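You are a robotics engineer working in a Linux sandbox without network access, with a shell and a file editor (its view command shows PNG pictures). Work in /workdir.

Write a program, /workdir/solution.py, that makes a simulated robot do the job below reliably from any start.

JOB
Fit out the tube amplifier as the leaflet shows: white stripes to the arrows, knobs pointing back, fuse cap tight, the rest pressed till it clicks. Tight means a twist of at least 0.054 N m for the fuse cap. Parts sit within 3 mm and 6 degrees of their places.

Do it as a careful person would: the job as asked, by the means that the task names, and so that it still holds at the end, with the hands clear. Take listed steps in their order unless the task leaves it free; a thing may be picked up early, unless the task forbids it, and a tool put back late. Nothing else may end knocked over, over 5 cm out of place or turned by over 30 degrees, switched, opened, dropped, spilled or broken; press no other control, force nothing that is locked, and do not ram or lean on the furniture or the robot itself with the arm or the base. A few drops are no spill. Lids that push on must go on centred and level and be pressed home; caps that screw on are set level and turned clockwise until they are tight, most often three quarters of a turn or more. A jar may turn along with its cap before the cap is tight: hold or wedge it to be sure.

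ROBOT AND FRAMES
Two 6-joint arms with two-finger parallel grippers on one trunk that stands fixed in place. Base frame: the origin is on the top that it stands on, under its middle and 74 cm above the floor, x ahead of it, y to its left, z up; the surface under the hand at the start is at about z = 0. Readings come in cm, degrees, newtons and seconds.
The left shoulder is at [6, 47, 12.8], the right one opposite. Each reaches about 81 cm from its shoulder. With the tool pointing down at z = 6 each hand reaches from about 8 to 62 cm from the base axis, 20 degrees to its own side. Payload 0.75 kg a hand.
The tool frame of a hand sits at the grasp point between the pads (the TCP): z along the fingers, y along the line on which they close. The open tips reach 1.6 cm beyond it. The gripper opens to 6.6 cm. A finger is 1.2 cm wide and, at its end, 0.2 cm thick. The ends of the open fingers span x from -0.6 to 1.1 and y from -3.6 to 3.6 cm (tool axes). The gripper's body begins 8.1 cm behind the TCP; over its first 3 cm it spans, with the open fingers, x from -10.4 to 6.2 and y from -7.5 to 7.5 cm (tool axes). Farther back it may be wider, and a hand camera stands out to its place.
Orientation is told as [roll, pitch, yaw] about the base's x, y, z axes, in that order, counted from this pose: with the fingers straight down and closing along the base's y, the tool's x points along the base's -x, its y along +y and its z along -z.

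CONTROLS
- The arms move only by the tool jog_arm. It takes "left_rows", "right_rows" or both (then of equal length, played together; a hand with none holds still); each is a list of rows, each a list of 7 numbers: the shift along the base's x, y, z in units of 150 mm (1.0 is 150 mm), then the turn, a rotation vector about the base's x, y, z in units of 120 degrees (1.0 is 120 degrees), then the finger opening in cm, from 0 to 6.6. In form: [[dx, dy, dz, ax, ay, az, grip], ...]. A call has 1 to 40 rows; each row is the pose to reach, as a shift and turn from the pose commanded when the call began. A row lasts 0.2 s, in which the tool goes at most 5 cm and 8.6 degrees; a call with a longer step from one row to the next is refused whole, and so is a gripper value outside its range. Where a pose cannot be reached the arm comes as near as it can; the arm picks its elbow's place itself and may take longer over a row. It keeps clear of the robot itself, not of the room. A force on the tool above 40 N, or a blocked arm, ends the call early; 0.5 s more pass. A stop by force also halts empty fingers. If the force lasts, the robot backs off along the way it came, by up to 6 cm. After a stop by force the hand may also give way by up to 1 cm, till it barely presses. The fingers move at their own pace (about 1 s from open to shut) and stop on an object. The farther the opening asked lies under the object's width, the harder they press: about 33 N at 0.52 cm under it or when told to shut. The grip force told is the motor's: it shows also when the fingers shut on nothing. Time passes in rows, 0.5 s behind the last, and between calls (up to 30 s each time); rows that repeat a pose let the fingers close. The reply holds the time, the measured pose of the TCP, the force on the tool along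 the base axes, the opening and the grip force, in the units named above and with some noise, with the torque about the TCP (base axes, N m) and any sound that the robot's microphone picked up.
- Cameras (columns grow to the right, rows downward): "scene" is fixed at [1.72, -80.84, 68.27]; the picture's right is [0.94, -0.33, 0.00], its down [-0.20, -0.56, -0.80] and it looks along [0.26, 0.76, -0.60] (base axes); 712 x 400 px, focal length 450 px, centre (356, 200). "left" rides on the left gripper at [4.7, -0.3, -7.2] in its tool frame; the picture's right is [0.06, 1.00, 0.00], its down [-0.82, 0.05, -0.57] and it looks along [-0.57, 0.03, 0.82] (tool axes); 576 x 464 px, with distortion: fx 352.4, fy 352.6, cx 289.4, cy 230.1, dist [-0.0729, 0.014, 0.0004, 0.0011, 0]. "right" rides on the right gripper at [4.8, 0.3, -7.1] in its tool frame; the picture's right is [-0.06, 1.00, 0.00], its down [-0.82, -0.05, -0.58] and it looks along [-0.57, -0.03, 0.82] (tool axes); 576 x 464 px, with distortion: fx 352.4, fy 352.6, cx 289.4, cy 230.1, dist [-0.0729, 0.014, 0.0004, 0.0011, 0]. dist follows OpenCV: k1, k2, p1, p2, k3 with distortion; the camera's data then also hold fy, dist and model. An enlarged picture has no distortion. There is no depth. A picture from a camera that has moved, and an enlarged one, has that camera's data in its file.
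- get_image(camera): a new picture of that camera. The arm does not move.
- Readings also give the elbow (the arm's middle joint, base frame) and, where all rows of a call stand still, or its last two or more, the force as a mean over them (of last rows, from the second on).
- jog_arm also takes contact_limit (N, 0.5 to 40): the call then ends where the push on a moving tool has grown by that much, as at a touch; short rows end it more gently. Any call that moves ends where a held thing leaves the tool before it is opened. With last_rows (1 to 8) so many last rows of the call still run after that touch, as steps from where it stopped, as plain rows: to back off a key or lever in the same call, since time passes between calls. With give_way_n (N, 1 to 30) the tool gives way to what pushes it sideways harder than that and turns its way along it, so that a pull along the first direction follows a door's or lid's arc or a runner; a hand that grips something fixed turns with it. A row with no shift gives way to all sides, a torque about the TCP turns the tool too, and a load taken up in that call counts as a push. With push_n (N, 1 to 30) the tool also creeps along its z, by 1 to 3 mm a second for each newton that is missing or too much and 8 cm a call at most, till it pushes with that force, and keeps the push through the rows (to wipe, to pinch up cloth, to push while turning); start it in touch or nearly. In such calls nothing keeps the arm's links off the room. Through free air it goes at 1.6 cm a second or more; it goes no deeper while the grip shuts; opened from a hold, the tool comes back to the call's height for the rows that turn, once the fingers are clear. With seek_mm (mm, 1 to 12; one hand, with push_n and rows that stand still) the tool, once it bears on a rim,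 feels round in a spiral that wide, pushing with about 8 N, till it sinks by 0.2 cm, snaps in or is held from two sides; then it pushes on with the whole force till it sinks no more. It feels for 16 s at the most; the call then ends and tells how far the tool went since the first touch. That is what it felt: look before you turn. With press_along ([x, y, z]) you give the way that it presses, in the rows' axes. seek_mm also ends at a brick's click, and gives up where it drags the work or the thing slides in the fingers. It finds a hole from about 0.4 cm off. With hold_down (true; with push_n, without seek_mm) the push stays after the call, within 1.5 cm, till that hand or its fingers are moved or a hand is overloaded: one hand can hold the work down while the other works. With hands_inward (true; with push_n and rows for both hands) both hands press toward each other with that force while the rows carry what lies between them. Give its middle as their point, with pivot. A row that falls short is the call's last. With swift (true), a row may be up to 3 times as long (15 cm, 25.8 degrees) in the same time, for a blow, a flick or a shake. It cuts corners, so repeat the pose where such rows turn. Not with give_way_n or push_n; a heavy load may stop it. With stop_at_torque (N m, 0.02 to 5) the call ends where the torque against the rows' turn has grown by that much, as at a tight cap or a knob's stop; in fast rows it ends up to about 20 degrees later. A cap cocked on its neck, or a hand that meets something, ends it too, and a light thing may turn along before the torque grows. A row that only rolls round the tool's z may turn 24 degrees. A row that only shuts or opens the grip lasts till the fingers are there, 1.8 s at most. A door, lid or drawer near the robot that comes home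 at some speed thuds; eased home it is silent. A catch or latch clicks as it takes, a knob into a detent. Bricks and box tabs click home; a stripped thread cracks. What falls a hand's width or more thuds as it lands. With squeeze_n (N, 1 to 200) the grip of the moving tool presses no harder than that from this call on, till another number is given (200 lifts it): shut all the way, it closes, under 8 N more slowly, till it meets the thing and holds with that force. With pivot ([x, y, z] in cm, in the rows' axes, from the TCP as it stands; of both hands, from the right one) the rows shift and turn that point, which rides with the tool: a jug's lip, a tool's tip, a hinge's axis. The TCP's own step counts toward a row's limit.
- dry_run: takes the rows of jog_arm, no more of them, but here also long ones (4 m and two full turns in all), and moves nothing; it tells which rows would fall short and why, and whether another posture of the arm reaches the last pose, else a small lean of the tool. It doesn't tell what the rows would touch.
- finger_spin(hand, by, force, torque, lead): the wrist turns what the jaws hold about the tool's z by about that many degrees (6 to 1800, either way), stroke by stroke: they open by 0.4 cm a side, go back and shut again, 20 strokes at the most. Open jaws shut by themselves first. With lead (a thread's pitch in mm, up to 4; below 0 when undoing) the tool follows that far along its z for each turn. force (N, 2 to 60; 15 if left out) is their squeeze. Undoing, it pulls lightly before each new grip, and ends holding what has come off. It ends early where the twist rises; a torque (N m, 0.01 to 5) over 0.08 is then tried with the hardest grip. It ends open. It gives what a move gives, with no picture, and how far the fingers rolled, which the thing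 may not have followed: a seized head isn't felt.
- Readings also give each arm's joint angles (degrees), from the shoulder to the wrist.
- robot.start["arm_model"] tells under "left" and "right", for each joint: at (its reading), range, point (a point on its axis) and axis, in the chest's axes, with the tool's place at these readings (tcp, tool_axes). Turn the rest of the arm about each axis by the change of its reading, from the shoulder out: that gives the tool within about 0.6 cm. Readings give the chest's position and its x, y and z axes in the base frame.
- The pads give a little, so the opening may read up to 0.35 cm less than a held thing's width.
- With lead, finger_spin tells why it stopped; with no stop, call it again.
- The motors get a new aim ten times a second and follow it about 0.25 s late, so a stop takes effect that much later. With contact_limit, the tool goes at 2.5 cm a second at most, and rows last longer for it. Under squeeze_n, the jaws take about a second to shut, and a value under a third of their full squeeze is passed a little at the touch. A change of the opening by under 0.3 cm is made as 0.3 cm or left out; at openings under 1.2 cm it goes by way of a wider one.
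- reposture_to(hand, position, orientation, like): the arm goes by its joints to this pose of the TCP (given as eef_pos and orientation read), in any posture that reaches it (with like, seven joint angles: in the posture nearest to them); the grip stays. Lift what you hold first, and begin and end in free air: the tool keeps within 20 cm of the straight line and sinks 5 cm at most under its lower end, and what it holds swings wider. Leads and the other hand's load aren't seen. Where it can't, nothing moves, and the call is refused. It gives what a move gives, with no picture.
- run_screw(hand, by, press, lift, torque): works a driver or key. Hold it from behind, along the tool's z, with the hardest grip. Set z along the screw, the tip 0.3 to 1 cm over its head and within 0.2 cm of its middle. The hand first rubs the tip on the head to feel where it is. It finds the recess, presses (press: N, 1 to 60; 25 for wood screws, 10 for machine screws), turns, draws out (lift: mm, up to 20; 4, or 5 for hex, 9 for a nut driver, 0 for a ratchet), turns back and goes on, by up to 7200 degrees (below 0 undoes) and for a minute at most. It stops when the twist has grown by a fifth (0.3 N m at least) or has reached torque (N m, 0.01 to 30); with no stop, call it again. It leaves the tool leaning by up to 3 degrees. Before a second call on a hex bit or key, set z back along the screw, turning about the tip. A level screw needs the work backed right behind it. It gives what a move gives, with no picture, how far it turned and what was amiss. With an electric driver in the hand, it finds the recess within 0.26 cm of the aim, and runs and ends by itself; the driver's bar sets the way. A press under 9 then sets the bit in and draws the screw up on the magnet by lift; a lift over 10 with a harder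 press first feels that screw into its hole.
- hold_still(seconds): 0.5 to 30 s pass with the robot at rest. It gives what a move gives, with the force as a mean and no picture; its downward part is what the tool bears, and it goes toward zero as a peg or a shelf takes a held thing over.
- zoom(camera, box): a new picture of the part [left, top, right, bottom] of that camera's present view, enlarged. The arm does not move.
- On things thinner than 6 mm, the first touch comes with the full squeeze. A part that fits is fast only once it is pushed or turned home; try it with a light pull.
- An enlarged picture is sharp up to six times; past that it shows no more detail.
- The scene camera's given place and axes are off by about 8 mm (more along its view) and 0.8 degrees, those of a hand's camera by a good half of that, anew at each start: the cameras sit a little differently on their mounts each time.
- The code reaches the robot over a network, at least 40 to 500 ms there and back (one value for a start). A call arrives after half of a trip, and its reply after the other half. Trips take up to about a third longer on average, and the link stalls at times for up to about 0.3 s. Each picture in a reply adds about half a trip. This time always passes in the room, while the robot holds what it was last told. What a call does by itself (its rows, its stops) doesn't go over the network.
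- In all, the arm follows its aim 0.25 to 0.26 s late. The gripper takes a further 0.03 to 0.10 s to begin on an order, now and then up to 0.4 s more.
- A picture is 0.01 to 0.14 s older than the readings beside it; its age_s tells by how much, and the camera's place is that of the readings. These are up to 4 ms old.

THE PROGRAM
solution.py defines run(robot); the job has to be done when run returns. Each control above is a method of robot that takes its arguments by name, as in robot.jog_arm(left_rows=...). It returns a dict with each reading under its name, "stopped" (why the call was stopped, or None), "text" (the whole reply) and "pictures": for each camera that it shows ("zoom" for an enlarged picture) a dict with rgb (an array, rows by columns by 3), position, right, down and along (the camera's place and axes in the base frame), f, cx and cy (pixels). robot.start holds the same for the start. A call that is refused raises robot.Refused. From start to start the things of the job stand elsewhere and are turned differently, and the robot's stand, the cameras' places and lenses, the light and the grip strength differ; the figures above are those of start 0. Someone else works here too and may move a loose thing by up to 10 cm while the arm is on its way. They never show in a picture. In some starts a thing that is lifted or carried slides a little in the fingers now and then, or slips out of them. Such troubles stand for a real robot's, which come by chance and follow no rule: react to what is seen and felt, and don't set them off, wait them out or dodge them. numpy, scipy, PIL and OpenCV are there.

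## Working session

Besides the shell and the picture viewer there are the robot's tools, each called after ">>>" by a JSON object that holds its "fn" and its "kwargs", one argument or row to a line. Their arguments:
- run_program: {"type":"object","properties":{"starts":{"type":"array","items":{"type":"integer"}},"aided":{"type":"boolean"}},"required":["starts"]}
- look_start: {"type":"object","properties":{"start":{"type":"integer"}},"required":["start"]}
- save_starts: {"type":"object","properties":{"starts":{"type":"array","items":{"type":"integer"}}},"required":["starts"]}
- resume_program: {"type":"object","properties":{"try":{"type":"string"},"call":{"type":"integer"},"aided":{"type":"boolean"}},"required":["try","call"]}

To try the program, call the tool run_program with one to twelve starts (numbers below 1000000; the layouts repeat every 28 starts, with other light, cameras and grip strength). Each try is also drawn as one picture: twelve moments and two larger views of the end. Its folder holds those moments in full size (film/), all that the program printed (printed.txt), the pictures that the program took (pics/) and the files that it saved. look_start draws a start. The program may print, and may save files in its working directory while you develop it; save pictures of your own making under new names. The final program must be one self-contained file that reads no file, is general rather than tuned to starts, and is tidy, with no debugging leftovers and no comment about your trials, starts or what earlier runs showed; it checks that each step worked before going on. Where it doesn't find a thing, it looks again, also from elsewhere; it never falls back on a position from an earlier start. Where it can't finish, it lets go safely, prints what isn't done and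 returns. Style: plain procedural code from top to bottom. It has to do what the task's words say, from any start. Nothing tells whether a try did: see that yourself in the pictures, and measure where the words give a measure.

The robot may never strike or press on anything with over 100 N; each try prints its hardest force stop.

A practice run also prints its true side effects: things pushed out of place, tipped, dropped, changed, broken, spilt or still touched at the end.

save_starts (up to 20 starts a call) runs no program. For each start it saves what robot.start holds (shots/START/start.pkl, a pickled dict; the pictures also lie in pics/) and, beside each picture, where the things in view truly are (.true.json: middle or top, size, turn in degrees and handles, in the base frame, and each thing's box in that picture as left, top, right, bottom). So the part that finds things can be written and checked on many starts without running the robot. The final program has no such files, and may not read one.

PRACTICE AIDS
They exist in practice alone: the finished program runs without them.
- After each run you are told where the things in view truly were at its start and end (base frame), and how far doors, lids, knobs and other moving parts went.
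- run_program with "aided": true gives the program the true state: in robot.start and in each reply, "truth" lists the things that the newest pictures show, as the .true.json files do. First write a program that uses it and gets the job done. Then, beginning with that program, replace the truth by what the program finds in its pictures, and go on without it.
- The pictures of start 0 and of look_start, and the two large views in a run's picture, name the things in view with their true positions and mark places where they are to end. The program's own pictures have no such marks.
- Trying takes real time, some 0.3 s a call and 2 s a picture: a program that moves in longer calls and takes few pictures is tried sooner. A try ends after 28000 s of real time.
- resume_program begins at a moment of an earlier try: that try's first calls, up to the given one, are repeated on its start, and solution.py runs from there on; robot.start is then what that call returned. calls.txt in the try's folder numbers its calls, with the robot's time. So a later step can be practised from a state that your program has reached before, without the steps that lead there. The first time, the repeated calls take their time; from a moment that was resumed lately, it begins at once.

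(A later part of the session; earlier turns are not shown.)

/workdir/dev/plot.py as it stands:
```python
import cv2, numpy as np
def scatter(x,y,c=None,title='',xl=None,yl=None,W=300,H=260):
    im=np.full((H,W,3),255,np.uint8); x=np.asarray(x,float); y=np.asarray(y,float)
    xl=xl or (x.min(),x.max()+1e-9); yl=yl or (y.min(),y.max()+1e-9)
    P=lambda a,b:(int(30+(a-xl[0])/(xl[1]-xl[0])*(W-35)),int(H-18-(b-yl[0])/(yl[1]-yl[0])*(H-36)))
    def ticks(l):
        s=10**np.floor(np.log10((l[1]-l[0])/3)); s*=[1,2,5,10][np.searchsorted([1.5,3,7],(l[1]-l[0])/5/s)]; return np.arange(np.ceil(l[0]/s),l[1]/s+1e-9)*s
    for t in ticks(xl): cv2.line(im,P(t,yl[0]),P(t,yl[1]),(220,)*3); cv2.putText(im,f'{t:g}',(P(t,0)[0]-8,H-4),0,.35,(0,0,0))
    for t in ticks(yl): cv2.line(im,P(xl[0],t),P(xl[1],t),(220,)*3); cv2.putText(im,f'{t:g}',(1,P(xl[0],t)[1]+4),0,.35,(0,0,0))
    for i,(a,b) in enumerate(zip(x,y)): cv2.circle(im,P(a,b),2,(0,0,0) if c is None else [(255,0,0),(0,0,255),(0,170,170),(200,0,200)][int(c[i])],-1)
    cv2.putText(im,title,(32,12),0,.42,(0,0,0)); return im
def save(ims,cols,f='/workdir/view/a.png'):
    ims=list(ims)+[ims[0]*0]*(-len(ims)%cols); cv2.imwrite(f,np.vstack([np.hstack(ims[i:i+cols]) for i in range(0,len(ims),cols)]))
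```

```bash
cd /workdir; cat src/09_setup.py src/10_looking.py; cat dev/build.sh dev/wrap.py dev/e13.py
```

```text
# ---------------------------------------------------------------- getting ready

def begin(robot):
    """Start from the robot's own figures and from a table on which anything may stand."""
    world.clear()
    world.update(robot=robot, parts=[], block=None, clicks=0, tried=[], grasps={}, passes={}, marks=deck_marks(draw_deck()))
    world['fixtures'] = [box(shift(32, 0, 7), (26, 45, 7)), leaflet_solid(shift(40, 0, 0), 45)]
    for hand in HANDS:
        world[hand] = dict(base=np.eye(4), fingers=np.eye(4), offset=np.zeros(6), lead=np.zeros(6), strain=np.zeros(6),
                           told_shift=np.zeros(3), grip=OPEN, lens=robot.start['pictures'][hand])
    take_readings(robot.start)
    for hand in HANDS:
        arm = world[hand]
        arm['mount'] = arm['told_mount'] = inverse(tool_pose(hand)) @ told_camera_pose(arm['lens'])


def leaflet_solid(foot, half_width):
    """The leaning leaflet, from the pose of its lower edge (x pointing away from the robot)."""
    return box(foot @ turn(Y, LEAFLET_LEAN) @ shift(1, 0, 16), (1, half_width, 16.5))


def look_down_on(hand, target, distance):
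    """Bring a hand's camera over a place, as squarely as it can."""
    slant, azimuth, roll, nearer = grid(np.arange(0, 41, 10) * DEG, np.arange(0, 360, 45) * DEG, np.arange(0, 360, 20) * DEG, (0, 7))
    index, q = viewpoints(hand, cameras_looking(target, distance - nearer, slant, azimuth, roll))
    if len(index) == 0:
        raise Setback(f'the {hand} camera cannot get over {np.round(target)}')
    travel(hand, q[np.argmin(8 * slant[index] + 0.5 * nearer[index] + length(q - world[hand]['q']) + length(q - REST))])


def photograph_table(hand):
    side = np.sign(SHOULDER[hand][Y])
    pictures = []
    for x, y in ((24, 42), (46, 36), (46, 10), (26, 20), (26, 2), (6, 4), (8, 22), (16, 32)):
        look_down_on(hand, (x, side * y, 0), 37)
        pictures.append(take_picture(hand))
    travel(hand, REST)
    return pictures


def photograph_chassis(hand, count=8):
    """Pictures of the deck in postures that differ as much as they can."""
    slant, azimuth, roll, distance = RANDOM.uniform((0, 0, 0, 22), (52 * DEG, 2 * np.pi, 2 * np.pi, 36), (4000, 4)).T
    target = apply(world['chassis'], (0, -3, DECK))
    cameras = cameras_looking(target, distance, slant, azimuth, roll)
    cameras = cameras[apply(inverse(world['chassis']), cameras[:, :3, 3])[:, Y] < 8]
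    q = viewpoints(hand, cameras, margin=3)[1]
    q = q[(joint_margin(q) > 6 * DEG) & (q[:, 4] > 25 * DEG)]
    weights, chosen = np.array([3, 2, 1.5, 1, 1.5, 0.7]), [q[0]]
    while len(chosen) < count:
        chosen.append(q[length((q[:, None] - chosen) * weights).min(1).argmax()])
    pictures = []
    while chosen:
        travel(hand, chosen.pop(length(np.array(chosen) - world[hand]['q']).argmin()))
        pictures.append(take_picture(hand))
    travel(hand, REST)
    return pictures


def sightings_in(pictures):
    found = [(picture, read_marks(picture, inverse(world['chassis']) @ picture['pose'])) for picture in pictures]
    return [(picture, marks[1], marks[2]) for picture, marks in found if marks is not None]


def find_fingertips(hand, pictures):
    """Move the hand's tool frame to where its camera shows the middle between the open fingers."""
    arm = world[hand]
    image = np.percentile([picture['rgb'].mean(2) for picture in pictures], 75, axis=0).astype(np.float32)

    def edge(x, y, places, way):
        points = np.stack(np.broadcast_arrays(x, y, FINGER_TIP), -1)
        light = cv2.GaussianBlur(sample(image, project(arm['lens'], points, arm['mount'])).mean(1), (0, 0), 3).ravel()
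        return places[(way * np.gradient(light)).argmax()]

    xs, ys, tips = np.arange(0.3, 1.4, 0.01), np.arange(2.8, 3.8, 0.01), []
    for side in (-1, 1):
        y = side * edge(np.linspace(0.25, 0.5, 6), side * ys[:, None], ys, -1)
        tips.append((edge(xs[:, None], y + side * np.linspace(0.1, 0.25, 6), xs, 1) - 0.7, y, 0))
    arm['fingers'] = shift(*np.mean(tips, 0))
    arm['mount'] = inverse(arm['fingers']) @ arm['mount']


def relate_camera(hand, pictures):
    """Split the told places of a hand's camera into a mount on the tool and a fixed shift in the base frame."""
    tools = links(hand, np.array([picture['read'] for picture in pictures]))[2]
    places = np.array([picture['position'] for picture in pictures]) - tools[:, :3, 3]
    system = np.vstack([np.c_[tool[:3, :3], np.eye(3)] for tool in tools] + [0.15 * np.eye(6)[3:]])
    values = np.linalg.lstsq(system, np.r_[places.ravel(), 0, 0, 0], rcond=None)[0]
    world[hand]['told_mount'][:3, 3], world[hand]['told_shift'] = values[:3], values[3:]


def calibrate_on_chassis(overview):
    """Find the chassis and calibrate both arms on it; the overview pictures get their true poses."""
    world['chassis'] = find_chassis([p for p in overview if abs(p['pose'][Y, 3]) < 28 and p['pose'][X, 3] > 15])
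    if world['chassis'] is None:
        raise Setback('the chassis is not to be seen')
    pictures = photograph_chassis('left') + photograph_chassis('right') + overview
    by_hand = {hand: [picture for picture in pictures if picture['hand'] == hand] for hand in HANDS}
    for hand in HANDS:
        relate_camera(hand, by_hand[hand])
    for calibrating in (True, True, False):
        for picture in pictures:
            place_picture(picture)
        if calibrating:
            sightings = sightings_in(pictures)
            misfit = calibrate(sightings)
    for hand in HANDS:
        find_fingertips(hand, by_hand[hand])
        learn_wood(hand, overview)
        print(hand, world[hand]['told_mount'][:3, 3], world[hand]['told_shift'], world[hand]['fingers'][:3, 3])  # DEBUG
    print(f'calibrated on {len(sightings)} pictures to {misfit:.2f} px')


# ---------------------------------------------------------------- looking for parts

TABLE_SPOTS = np.c_[(*grid(np.arange(-4, 66, 0.7), np.arange(-55, 55, 0.7), [0]),)]
SEARCH_ORDER = ('capacitor', 'rectifier', 'power', 'shield', 'preamp', 'jewel', 'knob', 'cap')  # the plainest first


def new_part(kind, pose):
    return {'kind': kind, 'pose': pose, 'holder': None, 'in_tool': None, 'fitted': False}


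def fitted_solids():
    return [solid for part in world['parts'] if part['fitted'] for solid in part_solids(part['kind'], part['pose'])]


def standing_solids():
    """What hides the table: the robot's stand, the chassis with what is on it, and the leaflet."""
    leaflet = leaflet_solid(world['leaflet'] @ shift(-0.5, 0, 0), 23.5)
    return robot_stand() + chassis_solids(world['chassis']) + fitted_solids() + [leaflet]


def survey(pictures):
    """Find the leaflet, the block and all the parts that are still loose."""
    world.update(block=None, parts=[part for part in world['parts'] if part['fitted']])
    views = [weigh_colours(picture, robot_stand() + chassis_solids(world['chassis']) + fitted_solids()) for picture in pictures]
    (leaflet, leaflet_fit), (block, block_fit) = find_leaflet(views), find_block(views)
    if min(leaflet_fit, block_fit) < 0.3:
        raise Setback('the leaflet or the block is not to be seen')
    world.update(leaflet=leaflet, block=block)
    world['fixtures'] = chassis_solids(world['chassis']) + [leaflet_solid(leaflet, 22), block_solid(block)]
    missing = [kind for kind, _, _ in JOBS]
    for part in world['parts']:
        missing.remove(part['kind'])
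    views = [weigh_colours(picture, standing_solids()) for picture in pictures]
    for kind in sorted(set(missing) - {'fuse'}, key=SEARCH_ORDER.index):
        for _ in range(missing.count(kind)):
            pose, fit = find_resting(kind, views, TABLE_SPOTS)
            if fit > 0.35:
                world['parts'].append(new_part(kind, pose))
                for view in views:
                    covered = outline_mask(view, carry(pose, part_balls(kind)), 0.3)
                    view['evidence'][covered], view['open'][covered] = 0, False
                    view['solids'] += part_solids(kind, pose)
    if 'fuse' in missing:
        ends = block @ shift([-7.6, 7.6], 0, 0.4)
        world['parts'].append(new_part('fuse', ends[length(ends[:, :3, 3]).argmin()]))


def direction(slant, azimuth):
    return np.stack(np.broadcast_arrays(np.sin(slant) * np.cos(azimuth), np.sin(slant) * np.sin(azimuth), np.cos(slant)), -1)


def view_part(hand, part, wished, earlier=(), border=1.0):
    """An enlarged picture of a part from as near to one of the wished directions as can be, unlike the earlier ones."""
    kind, pose = part['kind'], pose_of(part)
    target, balls = apply(pose, middle_of(kind)), arm_balls(OTHER[hand])
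    slant, azimuth, distance = grid(np.arange(0, 101, 10) * DEG, np.arange(0, 360, 15) * DEG, (19, 26, 36))
    ways = direction(slant, azimuth)
    heights = np.linspace(max(outline(kind)[0][0], 0), outline(kind)[0][-1], 6)
    points = apply(pose, np.outer(heights, (0, 0, 1)))
    sights = unit((target + ways * distance[:, None])[:, None] - points)
    along = ((balls[:, :3] - points[:, None]) * sights[:, :, None]).sum(-1)
    aside = np.square(balls[:, :3] - points[:, None]).sum(-1) - along ** 2
    blocked = ((aside < np.square(balls[:, 3] + 0.5)) & (along > 0.3) & (along < distance[:, None, None])).any(-1)
    rays = points[:, None] + sights[:, :, None] * np.arange(1.5, 20)[:, None]
    blocked |= gap_at(rays, surroundings(without=[part])).min(-1) < 0.6
    cost = 2.5 * angle_between(ways[:, None], np.reshape(wished, (-1, 3))).min(1) + 4 * blocked.mean(1) + 0.03 * distance
    for picture in earlier:
        cost += 10 * np.maximum(np.abs(ways @ unit(picture['pose'][:3, 3] - target)) - 0.55, 0)
    eye, roll = grid(np.arange(len(ways)), np.arange(0, 360, 30) * DEG)
    q, ok = joints_for(hand, cameras_looking(target, distance[eye], slant[eye], azimuth[eye], roll) @ inverse(world[hand]['mount']))
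    q = q[ok][np.argsort((cost[eye] + 0.15 * length(q - world[hand]['q']))[ok])]
    for some in np.array_split(q, len(q) // 150 + 1):
        for goal in some[clearance(hand, some, surroundings(), OPEN) > 2][:2]:
            way = find_way(hand, world[hand]['q'], goal)
            if way is not None:
                follow(hand, way)
                return take_picture(hand, target, size_of(kind) + border)
    raise Setback(f'the {hand} camera cannot get a view of the {kind}')


def rest(hand):
    """Take an empty hand out of the way, with its fingers open."""
    if np.abs(world[hand]['q'] - REST).max() > 5 * DEG:
        travel(hand, REST)
    if world[hand]['grip'] < OPEN:
        set_fingers(hand, OPEN)


def ring_of_directions(slant, pose=np.eye(4)):
    return direction(slant, np.arange(0, 360, 10) * DEG) @ pose[:3, :3].T


def nearest_hand(part):
    """The hand on whose side a part is, once the other one is out of its way."""
    hand = 'left' if part['pose'][Y, 3] > 0 else 'right'
    rest(OTHER[hand])
    if world[hand]['grip'] < OPEN:
        rest(hand)
    return hand


def measure_resting(part):
    """Look closely at a part that rests somewhere: whether it is still there, just how it lies, where its mark is."""
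    kind, solids, hand = part['kind'], surroundings(without=[part]), nearest_hand(part)
    lying = abs(part['pose'][Z, Z]) < 0.9
    pictures = [view_part(hand, part, ring_of_directions(0 if lying else 35 * DEG), border=2.5)]
    ends = np.array([part['pose'][:3, Z], -part['pose'][:3, Z]])
    wished = unit(ends + (0, 0, 1)) if kind == 'shield' and lying else ring_of_directions(45 * DEG)
    pictures.append(view_part(hand, part, wished, pictures, border=2.5))
    guesses = [shift(x, y, 0) @ part['pose'] for x, y in zip(*grid((-0.5, 0, 0.5), (-0.5, 0, 0.5)))] if kind == 'fuse' else []
    if kind != 'fuse':
        neighbours = [s for other in world['parts'] if other is not part for s in part_solids(other['kind'], other['pose'])]
        views = [weigh_colours(picture, standing_solids() + neighbours) for picture in pictures]
        near = length(TABLE_SPOTS[:, :2] - apply(part['pose'], middle_of(kind))[:2]) < 2.2
        pose, fit = find_resting(kind, views, TABLE_SPOTS[near])
        if fit < 0.3:
            raise Setback(f'the {kind} is no longer where it was seen')
        guesses = [pose, turned_over(kind, pose)] if kind == 'preamp' and lying else [pose]
    fits = [fit_edges(kind, guess, pictures, free_on_top(0.25), solids) for guess in guesses]
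    pose, fit = max(fits, key=lambda found: found[1] + (copper_stem(found[0], pictures) if kind == 'preamp' else 0))
    if fit < 0.45:
        raise Setback(f'the {kind} is no longer where it was seen')
    for _ in range(2 if kind == 'shield' else 0):
        if abs(small_hole(pose, pictures)) < 0.03:
            pictures.append(view_part(hand, part, unit(ends + (0, 0, 0.7)), border=2.5))
    if kind == 'shield' and small_hole(pose, pictures) < 0:
        pose = turned_over(kind, pose)
    part['pose'] = pose
    print('  rest fit', round(fit, 2), truth_of(part))  # DEBUG
    for _ in range(3 if kind in MARKS else 0):
        angle = find_mark(kind, pose, pictures, solids)
        if angle is not None:
            part['pose'] = pose @ turn(Z, angle)
            break
        pictures.append(view_part(hand, part, unit(np.outer((-1, 1), pose[:3, Y]) + (0, 0, 0.8)) if lying else ring_of_directions(55 * DEG), pictures))


def measure_held(part):
    """Have the free hand's camera look at a held part, and note how it sits in the fingers."""
    kind, holder = part['kind'], part['holder']
    hand, pose, solids = OTHER[holder], pose_of(part), surroundings()
    if world[hand]['grip'] < OPEN:
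        set_fingers(hand, OPEN)
    slant = (45 if kind == 'knob' else 80) * DEG
    wished = direction(slant, np.array([-35, 35]) * DEG) @ pose[:3, :3].T if kind in MARKS else ring_of_directions(slant, pose)
    pictures = [view_part(hand, part, wished)]
    pictures.append(view_part(hand, part, ring_of_directions(slant, pose), pictures))
    pictures.append(take_picture(holder, apply(pose, middle_of(kind)), size_of(kind) + 1))
    rest(hand)
    tool = tool_pose(holder)
    for picture in pictures:
        picture['pose'] = tool @ inverse(tool_pose(holder, picture['stance'][holder][0])) @ picture['pose']
    for doubt in (0.25, 0.25, 0.6, 0.6):
        pose, fit = fit_edges(kind, pose_of(part), pictures, free_in_fingers(tool, doubt), solids)
        if fit > 0.6:
            break
    if fit < 0.4:
        raise Setback(f'the {kind} is not to be made out in the fingers')
    angle = find_mark(kind, pose, pictures, solids, 52 * DEG) if kind in MARKS else None
    part['mark_seen'] |= angle is not None
    before = pose_of(part)  # DEBUG
    part['in_tool'] = inverse(tool) @ pose @ turn(Z, angle or 0)
    print('  held', round(fit, 2), angle and round(angle / DEG, 1), dif(before, pose), truth_of(part))  # DEBUG


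def measure_standing(part, seat):
    """Look at a part that has been left in its seat, and note how high and how upright it stands."""
    kind, solids, hand = part['kind'], surroundings(without=[part]), nearest_hand(part)
    pictures = []
    for _ in range(2):
        pictures.append(view_part(hand, part, ring_of_directions((45 if kind == 'knob' else 65) * DEG), pictures))
    pose, fit = fit_edges(kind, part['pose'], pictures, np.diag([2 * DEG, 2 * DEG, 0, 0.1, 0.1, 0.3]), solids)
    if fit < 0.4:
        raise Setback(f'the {kind} is not to be seen in its seat')
    part['pose'] = pose @ turn(Z, kind in MARKS and find_mark(kind, pose, pictures, solids) or 0)
    print('  stands', round(fit, 2), dif(seat, part['pose']), truth_of(part))  # DEBUG


#!/bin/bash
# build.sh [experiment.py|-]  (no argument: the final program, without the lines marked DEBUG)
cd /workdir
cat src/*.py > dev/lib0.py
(cat dev/lib0.py; echo "
def checkpoint(name): pass
def truth_of(part): return None
def dif(a,b): return (difference(a,b)/[DEG,DEG,DEG,1,1,1]).round(2)
def describe(G): return ''") > dev/lib.py
if [ -z "$1" ]; then grep -v '# DEBUG' dev/lib0.py > solution.py; elif [ "$1" = "-" ]; then cat dev/lib0.py dev/wrap.py > solution.py; else cat dev/lib0.py "$1" dev/wrap.py > solution.py; fi
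python3 -c "import ast;ast.parse(open('solution.py').read())" && wc -l solution.py


# ======== development harness ========
import pickle, time, traceback, os
np.set_printoptions(precision=2, suppress=True, linewidth=200)
LOG=[]; NOTES={}
def _strip(r): return {k:({c:{a:b for a,b in p.items() if a!='rgb'} for c,p in v.items()} if k=='pictures' else v) for k,v in r.items()}
class Proxy:
    def __init__(s,robot):
        s._r=robot; s.start=robot.start; s.Refused=robot.Refused; LOG.append(('start',{},_strip(robot.start))); s.truth={}
        s._note(robot.start)
    def _note(s,r): s.last=r
    def __getattr__(s,name):
        def call(**kw):
            try: r=getattr(s._r,name)(**kw)
            except s.Refused as e:
                print('REFUSED',name,str(e)[:300]); LOG.append((name,kw,str(e))); raise
            LOG.append((name,kw,_strip(r))); s._note(r)
            if name not in('get_image','zoom','dry_run'):
                extra=[l for l in r['text'].split('\n') if l.strip() and not l.startswith(('left_','right_','chest','time_s','right joints','left joints','stops so far','stopped in'))]
                if extra or r['stopped']: print(f'  [{len(LOG)-1} {name}]',r['stopped'],' | '.join(extra)[:400])
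            return r
        return call
def _clean(x):
    if isinstance(x,dict): return {k:_clean(v) for k,v in x.items() if k not in('robot','plan','marks') and not (isinstance(v,np.ndarray) and v.size>20000)}
    if isinstance(x,(list,tuple)): return [_clean(v) for v in x]
    return x
_main=globals().get('experiment') or run
def run(robot):
    t=time.process_time()
    try: _main(Proxy(robot))
    except Exception: print(traceback.format_exc()[-1500:])
    finally:
        pickle.dump((LOG,_clean(world),_clean(NOTES)),open('log.pkl','wb')); print('calls',len(LOG),'cpu %.0f'%(time.process_time()-t))
BASE=[0]
def checkpoint(name):
    W=_clean({k:v for k,v in world.items() if k not in('passes','grasps')}); n=len(LOG)-1+BASE[0]
    pickle.dump((n,W),open(f'cp_{name}.pkl','wb')); print(f'checkpoint {name} call {n}')
def restore(robot,path):
    n,W=pickle.load(open('/workdir/runs/'+path,'rb')); BASE[0]=n
    world.clear(); world.update(W); world.update(robot=robot,marks=deck_marks(draw_deck()),passes={},grasps={})
    for h in HANDS: world[h]['lens']['rgb']=np.zeros((464,576,3),np.uint8)
    for h in HANDS: world[h].setdefault('strain',np.zeros(6)); world[h].setdefault('told_shift',np.zeros(3))
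    world.setdefault('clicks',0); world.setdefault('tried',[])
    for p in world['parts']:
        if p['holder']: p.setdefault('width',world[p['holder']]['width'])
    take_readings(robot.start)
TRUE={'capacitor':'filter','rectifier':'brown','power':'black','preamp':'small','shield':'tube shield','cap':'fuse cap','jewel':'pilot','knob':'pointer','fuse':'glass fuse'}
def truth_of(part):
    """true middle (calibrated frame) minus believed, tilt, yaw - from the last reply with truth"""
    ch=None; hit=None
    for e in LOG[::-1]:
        if not isinstance(e[2],dict): continue
        for t in e[2].get('truth') or []:
            if 'chassis' in t['name'] and ch is None: ch=t
        if hit is None:
            c=[t for t in e[2].get('truth') or [] if t['name'].startswith(TRUE[part['kind']])]
            if c: hit=c
        if ch and hit: break
    if not(ch and hit): return None
    W=world['chassis']@shift(-.1,.3,0)@inverse(shift(*ch['centre'][:2],0)@turn(Z,ch['yaw']*DEG)); mid=apply(pose_of(part),middle_of(part['kind']))
    t=min(hit,key=lambda t:length(apply(W,t['centre'])-mid))
    return f"{(apply(W,t['centre'])-mid).round(2)} t{t['tilt']} y{t['yaw']:.0f}"
def state(part,seat,tag=''):
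    h=part['holder']; p=inverse(seat)@pose_of(part); r=LOG[-1][2]
    print(f'{tag} pos {p[:3,3]} rot {(rotation_vector(p)/DEG).round(1)} F {world[h]["force"]@seat[:3,:3]} w {world[h]["width"]}')
def dif(a,b): return (difference(a,b)/[DEG,DEG,DEG,1,1,1]).round(2)
def describe(G):
    p=apply(G,(0,0,1.)); return f'h{p[2]:.1f}/t{np.arccos(-G[2,2])/DEG:.0f}/a{(heading(G[:3,1])/DEG-90)%360:.0f}'+('/end' if abs(G[2,1])>.7 else '')
def experiment(robot):
    begin(robot)
    overview = photograph_table('left') + photograph_table('right')
    calibrate_on_chassis(overview); survey(overview)
    for n in (1,8,9,10,11,12):
        print('==',n); world['tried']=[]; checkpoint(f'job{n}'); do_job(JOBS[n])
```

```bash
cd /workdir; cut -c1-220 runs/037_start11/printed.txt | tail -30; cat dev/tl.py; wc -l runs/037_start11/calls.txt
```

```text
calibrated on 24 pictures to 0.27 px
== 1
checkpoint job1 call 79
  rest fit 0.69 [-0.08 -0.09  0.05] t84 y116
  pick left h1.2/t120/a240 1.2 4.2
  relook 0.75 [-0.05 -0.12  0.02]
  held 0.76 None [-3.54 -0.18 -3.29 -0.02 -0.17  0.01] [-0.08 -0.03  0.07] t43 y-66
  pass right h9.0/t15/a225 2.9 [30. -9. 15.]
  relook 0.78 [-0.13  0.04 -0.07]
  hover right 0.3 [  76.   39.   40.   -9.   88. -149.]
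  held 0.75 4.6 [-0.69  0.8  -0.12  0.05  0.03 -0.03] [-0.02 -0.07 -0.05] t1 y96
checkpoint hover1 call 139
Traceback (most recent call last):
  File "solution.py", line 2211, in run
    try: _main(Proxy(robot))
         ~~~~~^^^^^^^^^^^^^^
  File "solution.py", line 2180, in experiment
    print('==',n); world['tried']=[]; checkpoint(f'job{n}'); do_job(JOBS[n])
                                                             ~~~~~~^^^^^^^^^
  File "solution.py", line 2138, in do_job
    {'fuse': drop_in, 'cap': screw_on}.get(job[0], press_home)(part, seat)
    ~~~~~~~~~~~~~~~~~~~~~~~~~~~~~~~~~~~~~~~~~~~~~~~~~~~~~~~~~~^^^^^^^^^^^^
  File "solution.py", line 2023, in press_home
    find_way_in(part, seat, ENTRY[kind])
    ~~~~~~~~~~~^^^^^^^^^^^^^^^^^^^^^^^^^
  File "solution.py", line 1968, in find_way_in
    raise Setback(f"the {part['kind']} is held up over its seat")
<run_path>.Setback: the rectifier is held up over its seat

calls 144 cpu 39
# tl.py run from to : timeline of calls
from data import *
run=sys.argv[1]; r=Replay('/workdir/runs/'+run); r.restore(); world['parts']=[]
a=int(sys.argv[2]); a=a if a>=0 else len(r.LOG)+a; b=int(sys.argv[3]) if len(sys.argv)>3 else len(r.LOG)
for j in range(a,b):
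    e=r.LOG[j]
    if isinstance(e[2],str): print(j,e[0],'REFUSED',e[2][:100]); continue
    if 'left_force' in e[2]:
        take_readings(e[2]); h=e[1].get('hand') or ('left' if 'left_rows' in e[1] else 'right'); rows=e[1].get(h+'_rows',[[0]*7]); T=tool_pose(h)
        print(j,e[0][:3],h[0],len(rows),'cmd',(np.array(rows[-1][:3])*15).round(2),(np.array(rows[-1][3:6])*120).round(1),'q',(world[h]['q']/DEG).round(1),'tcp',T[:3,3],'F',world[h]['force'],'w',world[h]['width'],e[2]['stopped'] or '',e[2].get('heard',''))
    else: print(j,e[0],e[1].get('camera'),r.F.get(j,'').split('/')[-1])
143 runs/037_start11/calls.txt
```

```bash
cd /workdir; export OMP_NUM_THREADS=1; cd dev; python3 tl.py 037_start11 133 | cut -c1-230; cat data.py; cat t51.py 2>/dev/null | head -60
```

```text
133 jog l 5 cmd [-0.59 -1.1  -1.04] [-3.5  0.1 -2.5] q [-27.2  20.7  92.7 -58.2  91.2 158.1] tcp [32.71 13.92 16.16] F [-2.1  1.6  1.1] w 6.59  
134 zoom left 166_zoom.png
135 jog l 16 cmd [-8.75  5.19 -0.31] [16.7 31.3 62.3] q [-32.5 -20.3 139.8 -69.5  47.4 103.6] tcp [23.9  18.98 16.16] F [ 2.2 -0.6  0.2] w 6.59  
136 zoom left 168_zoom.png
137 zoom right 169_zoom.png
138 jog l 15 cmd [ 3.41 14.28  4.  ] [24.5 22.8 31.5] q [-13.3 -29.9 126.3 -27.1  73.1  44.4] tcp [27.32 33.47 20.39] F [ 0.4  0.  -2.8] w 6.59  
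139 jog l 15 cmd [-4.65 14.1   9.3 ] [18.3  8.5 53.6] q [  0.7 -40.2 109.9   0.1  99.8   0.2] tcp [22.94 47.71 30.46] F [ 0.2 -0.2 -2.5] w 6.59  
140 jog r 6 cmd [-0.07 -0.58 -0.22] [ 1.5 -0.9 -5.2] q [  76.8   38.2   44.2  -10.8   84.1 -143.9] tcp [23.01  8.01 17.86] F [2.  6.3 3.5] w 3.29  
141 jog r 5 cmd [-0.18 -0.34  0.19] [-0.3  0.5 -0.4] q [  76.8   37.8   45.1  -10.9   84.6 -143.5] tcp [22.93  7.61 17.65] F [2.6 7.3 1.8] w 3.29  
142 jog r 5 cmd [0.05 0.15 0.78] [ 1.  -0.2  0.3] q [  76.8   37.6   44.7  -10.6   84.7 -143.5] tcp [22.83  7.68 18.11] F [ 1.6  6.6 -0.1] w 3.29  
143 jog r 5 cmd [ 0.15 -0.2  -0.46] [-0.7 -0.2  0.1] q [  76.8   37.6   45.3  -10.8   84.8 -143.6] tcp [22.85  7.48 17.81] F [ 0.5 -0.3 -2.2] w 3.29  
from fake import *
RUNS=['013_start0','013_start3']+['014_start%d'%n for n in (1,4,6,9,11,12,21,22,24)]
KIND={'fil':'capacitor','bro':'rectifier','bla':'power','sma':'preamp','tub':'shield','fus':'cap','pil':'jewel','poi':'knob','gla':'fuse','dri':'block','amp':'amp'}
def opened(run):
    r=Replay('/workdir/runs/'+run); r.restore(); T=r.N['truth']
    ch=[t for t in T if 'chassis' in t['name']][0]
    W=world['chassis']@inverse(shift(*ch['centre'][:2],0)@turn(Z,ch['yaw']*DEG))
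    for t in T: t['at']=apply(W,t['centre']); t['kind']='leaflet' if 'leaf' in t['name'] else KIND[t['name'][:3]]
    return r,T
def at_checkpoint(run,name):
    """Replay of a (possibly resumed) run, with the world of a checkpoint; gives replay, LOG index of the checkpoint"""
    r=Replay('/workdir/runs/'+run); n,W=pickle.load(open(f'/workdir/runs/{run}/cp_{name}.pkl','rb'))
    world.clear(); world.update(W); world.update(robot=r,marks=deck_marks(draw_deck()),passes={},grasps={})
    for h in HANDS: world[h]['lens']['rgb']=np.zeros((464,576,3),np.uint8)
    world.setdefault('clicks',0); world.setdefault('tried',[])
    for p in world['parts']: p.setdefault('width',0)
    total=len(open(f'/workdir/runs/{run}/calls.txt').read().strip().split('\n')); base=total-(len(r.LOG)-1)
    return r,n-base
from data import *
import plot
ALL=pickle.load(open('dev/lags.pkl','rb'))
R=[];ims=[];QQ=[]
for Q,q,q0,sag,free,n,j in ALL:
    dq=q-q0; res=Q-q-np.sign(dq)*(JOINT_PLAY/DEG+.42*abs(sag)); ok=(abs(dq)>1).all(1)&free
    R.append(res[ok]); QQ.append(np.c_[q,dq,n][ok])
    m=(abs(dq[1:,4])>.4)&(abs(dq[:-1,4])>.4)&free[1:]&free[:-1]; small=abs(dq[1:]).max(1)<3
    print('auto j4: small',np.corrcoef(res[1:][m&small,4],res[:-1][m&small,4])[0,1].round(2),(m&small).sum(),'large',np.corrcoef(res[1:][m&~small,4],res[:-1][m&~small,4])[0,1].round(2),'sd small',res[1:][m&small,4].std().round(2))
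for k in range(6): ims.append(plot.scatter(QQ[0][:,k].tolist()+QQ[1][:,k].tolist(),np.r_[R[0][:,k],R[1][:,k]],[0]*len(R[0])+[1]*len(R[1]),f'res vs q{k}',yl=(-.8,.8)))
R=np.vstack(R); QQ=np.vstack(QQ); print(len(R),R.std(0)); print(np.corrcoef(R.T))
for k in range(6): ims.append(plot.scatter(QQ[:,6+k],R[:,k],None,f'res vs dq{k}',yl=(-.8,.8),xl=(-30,30)))
plot.save(ims,6)
```

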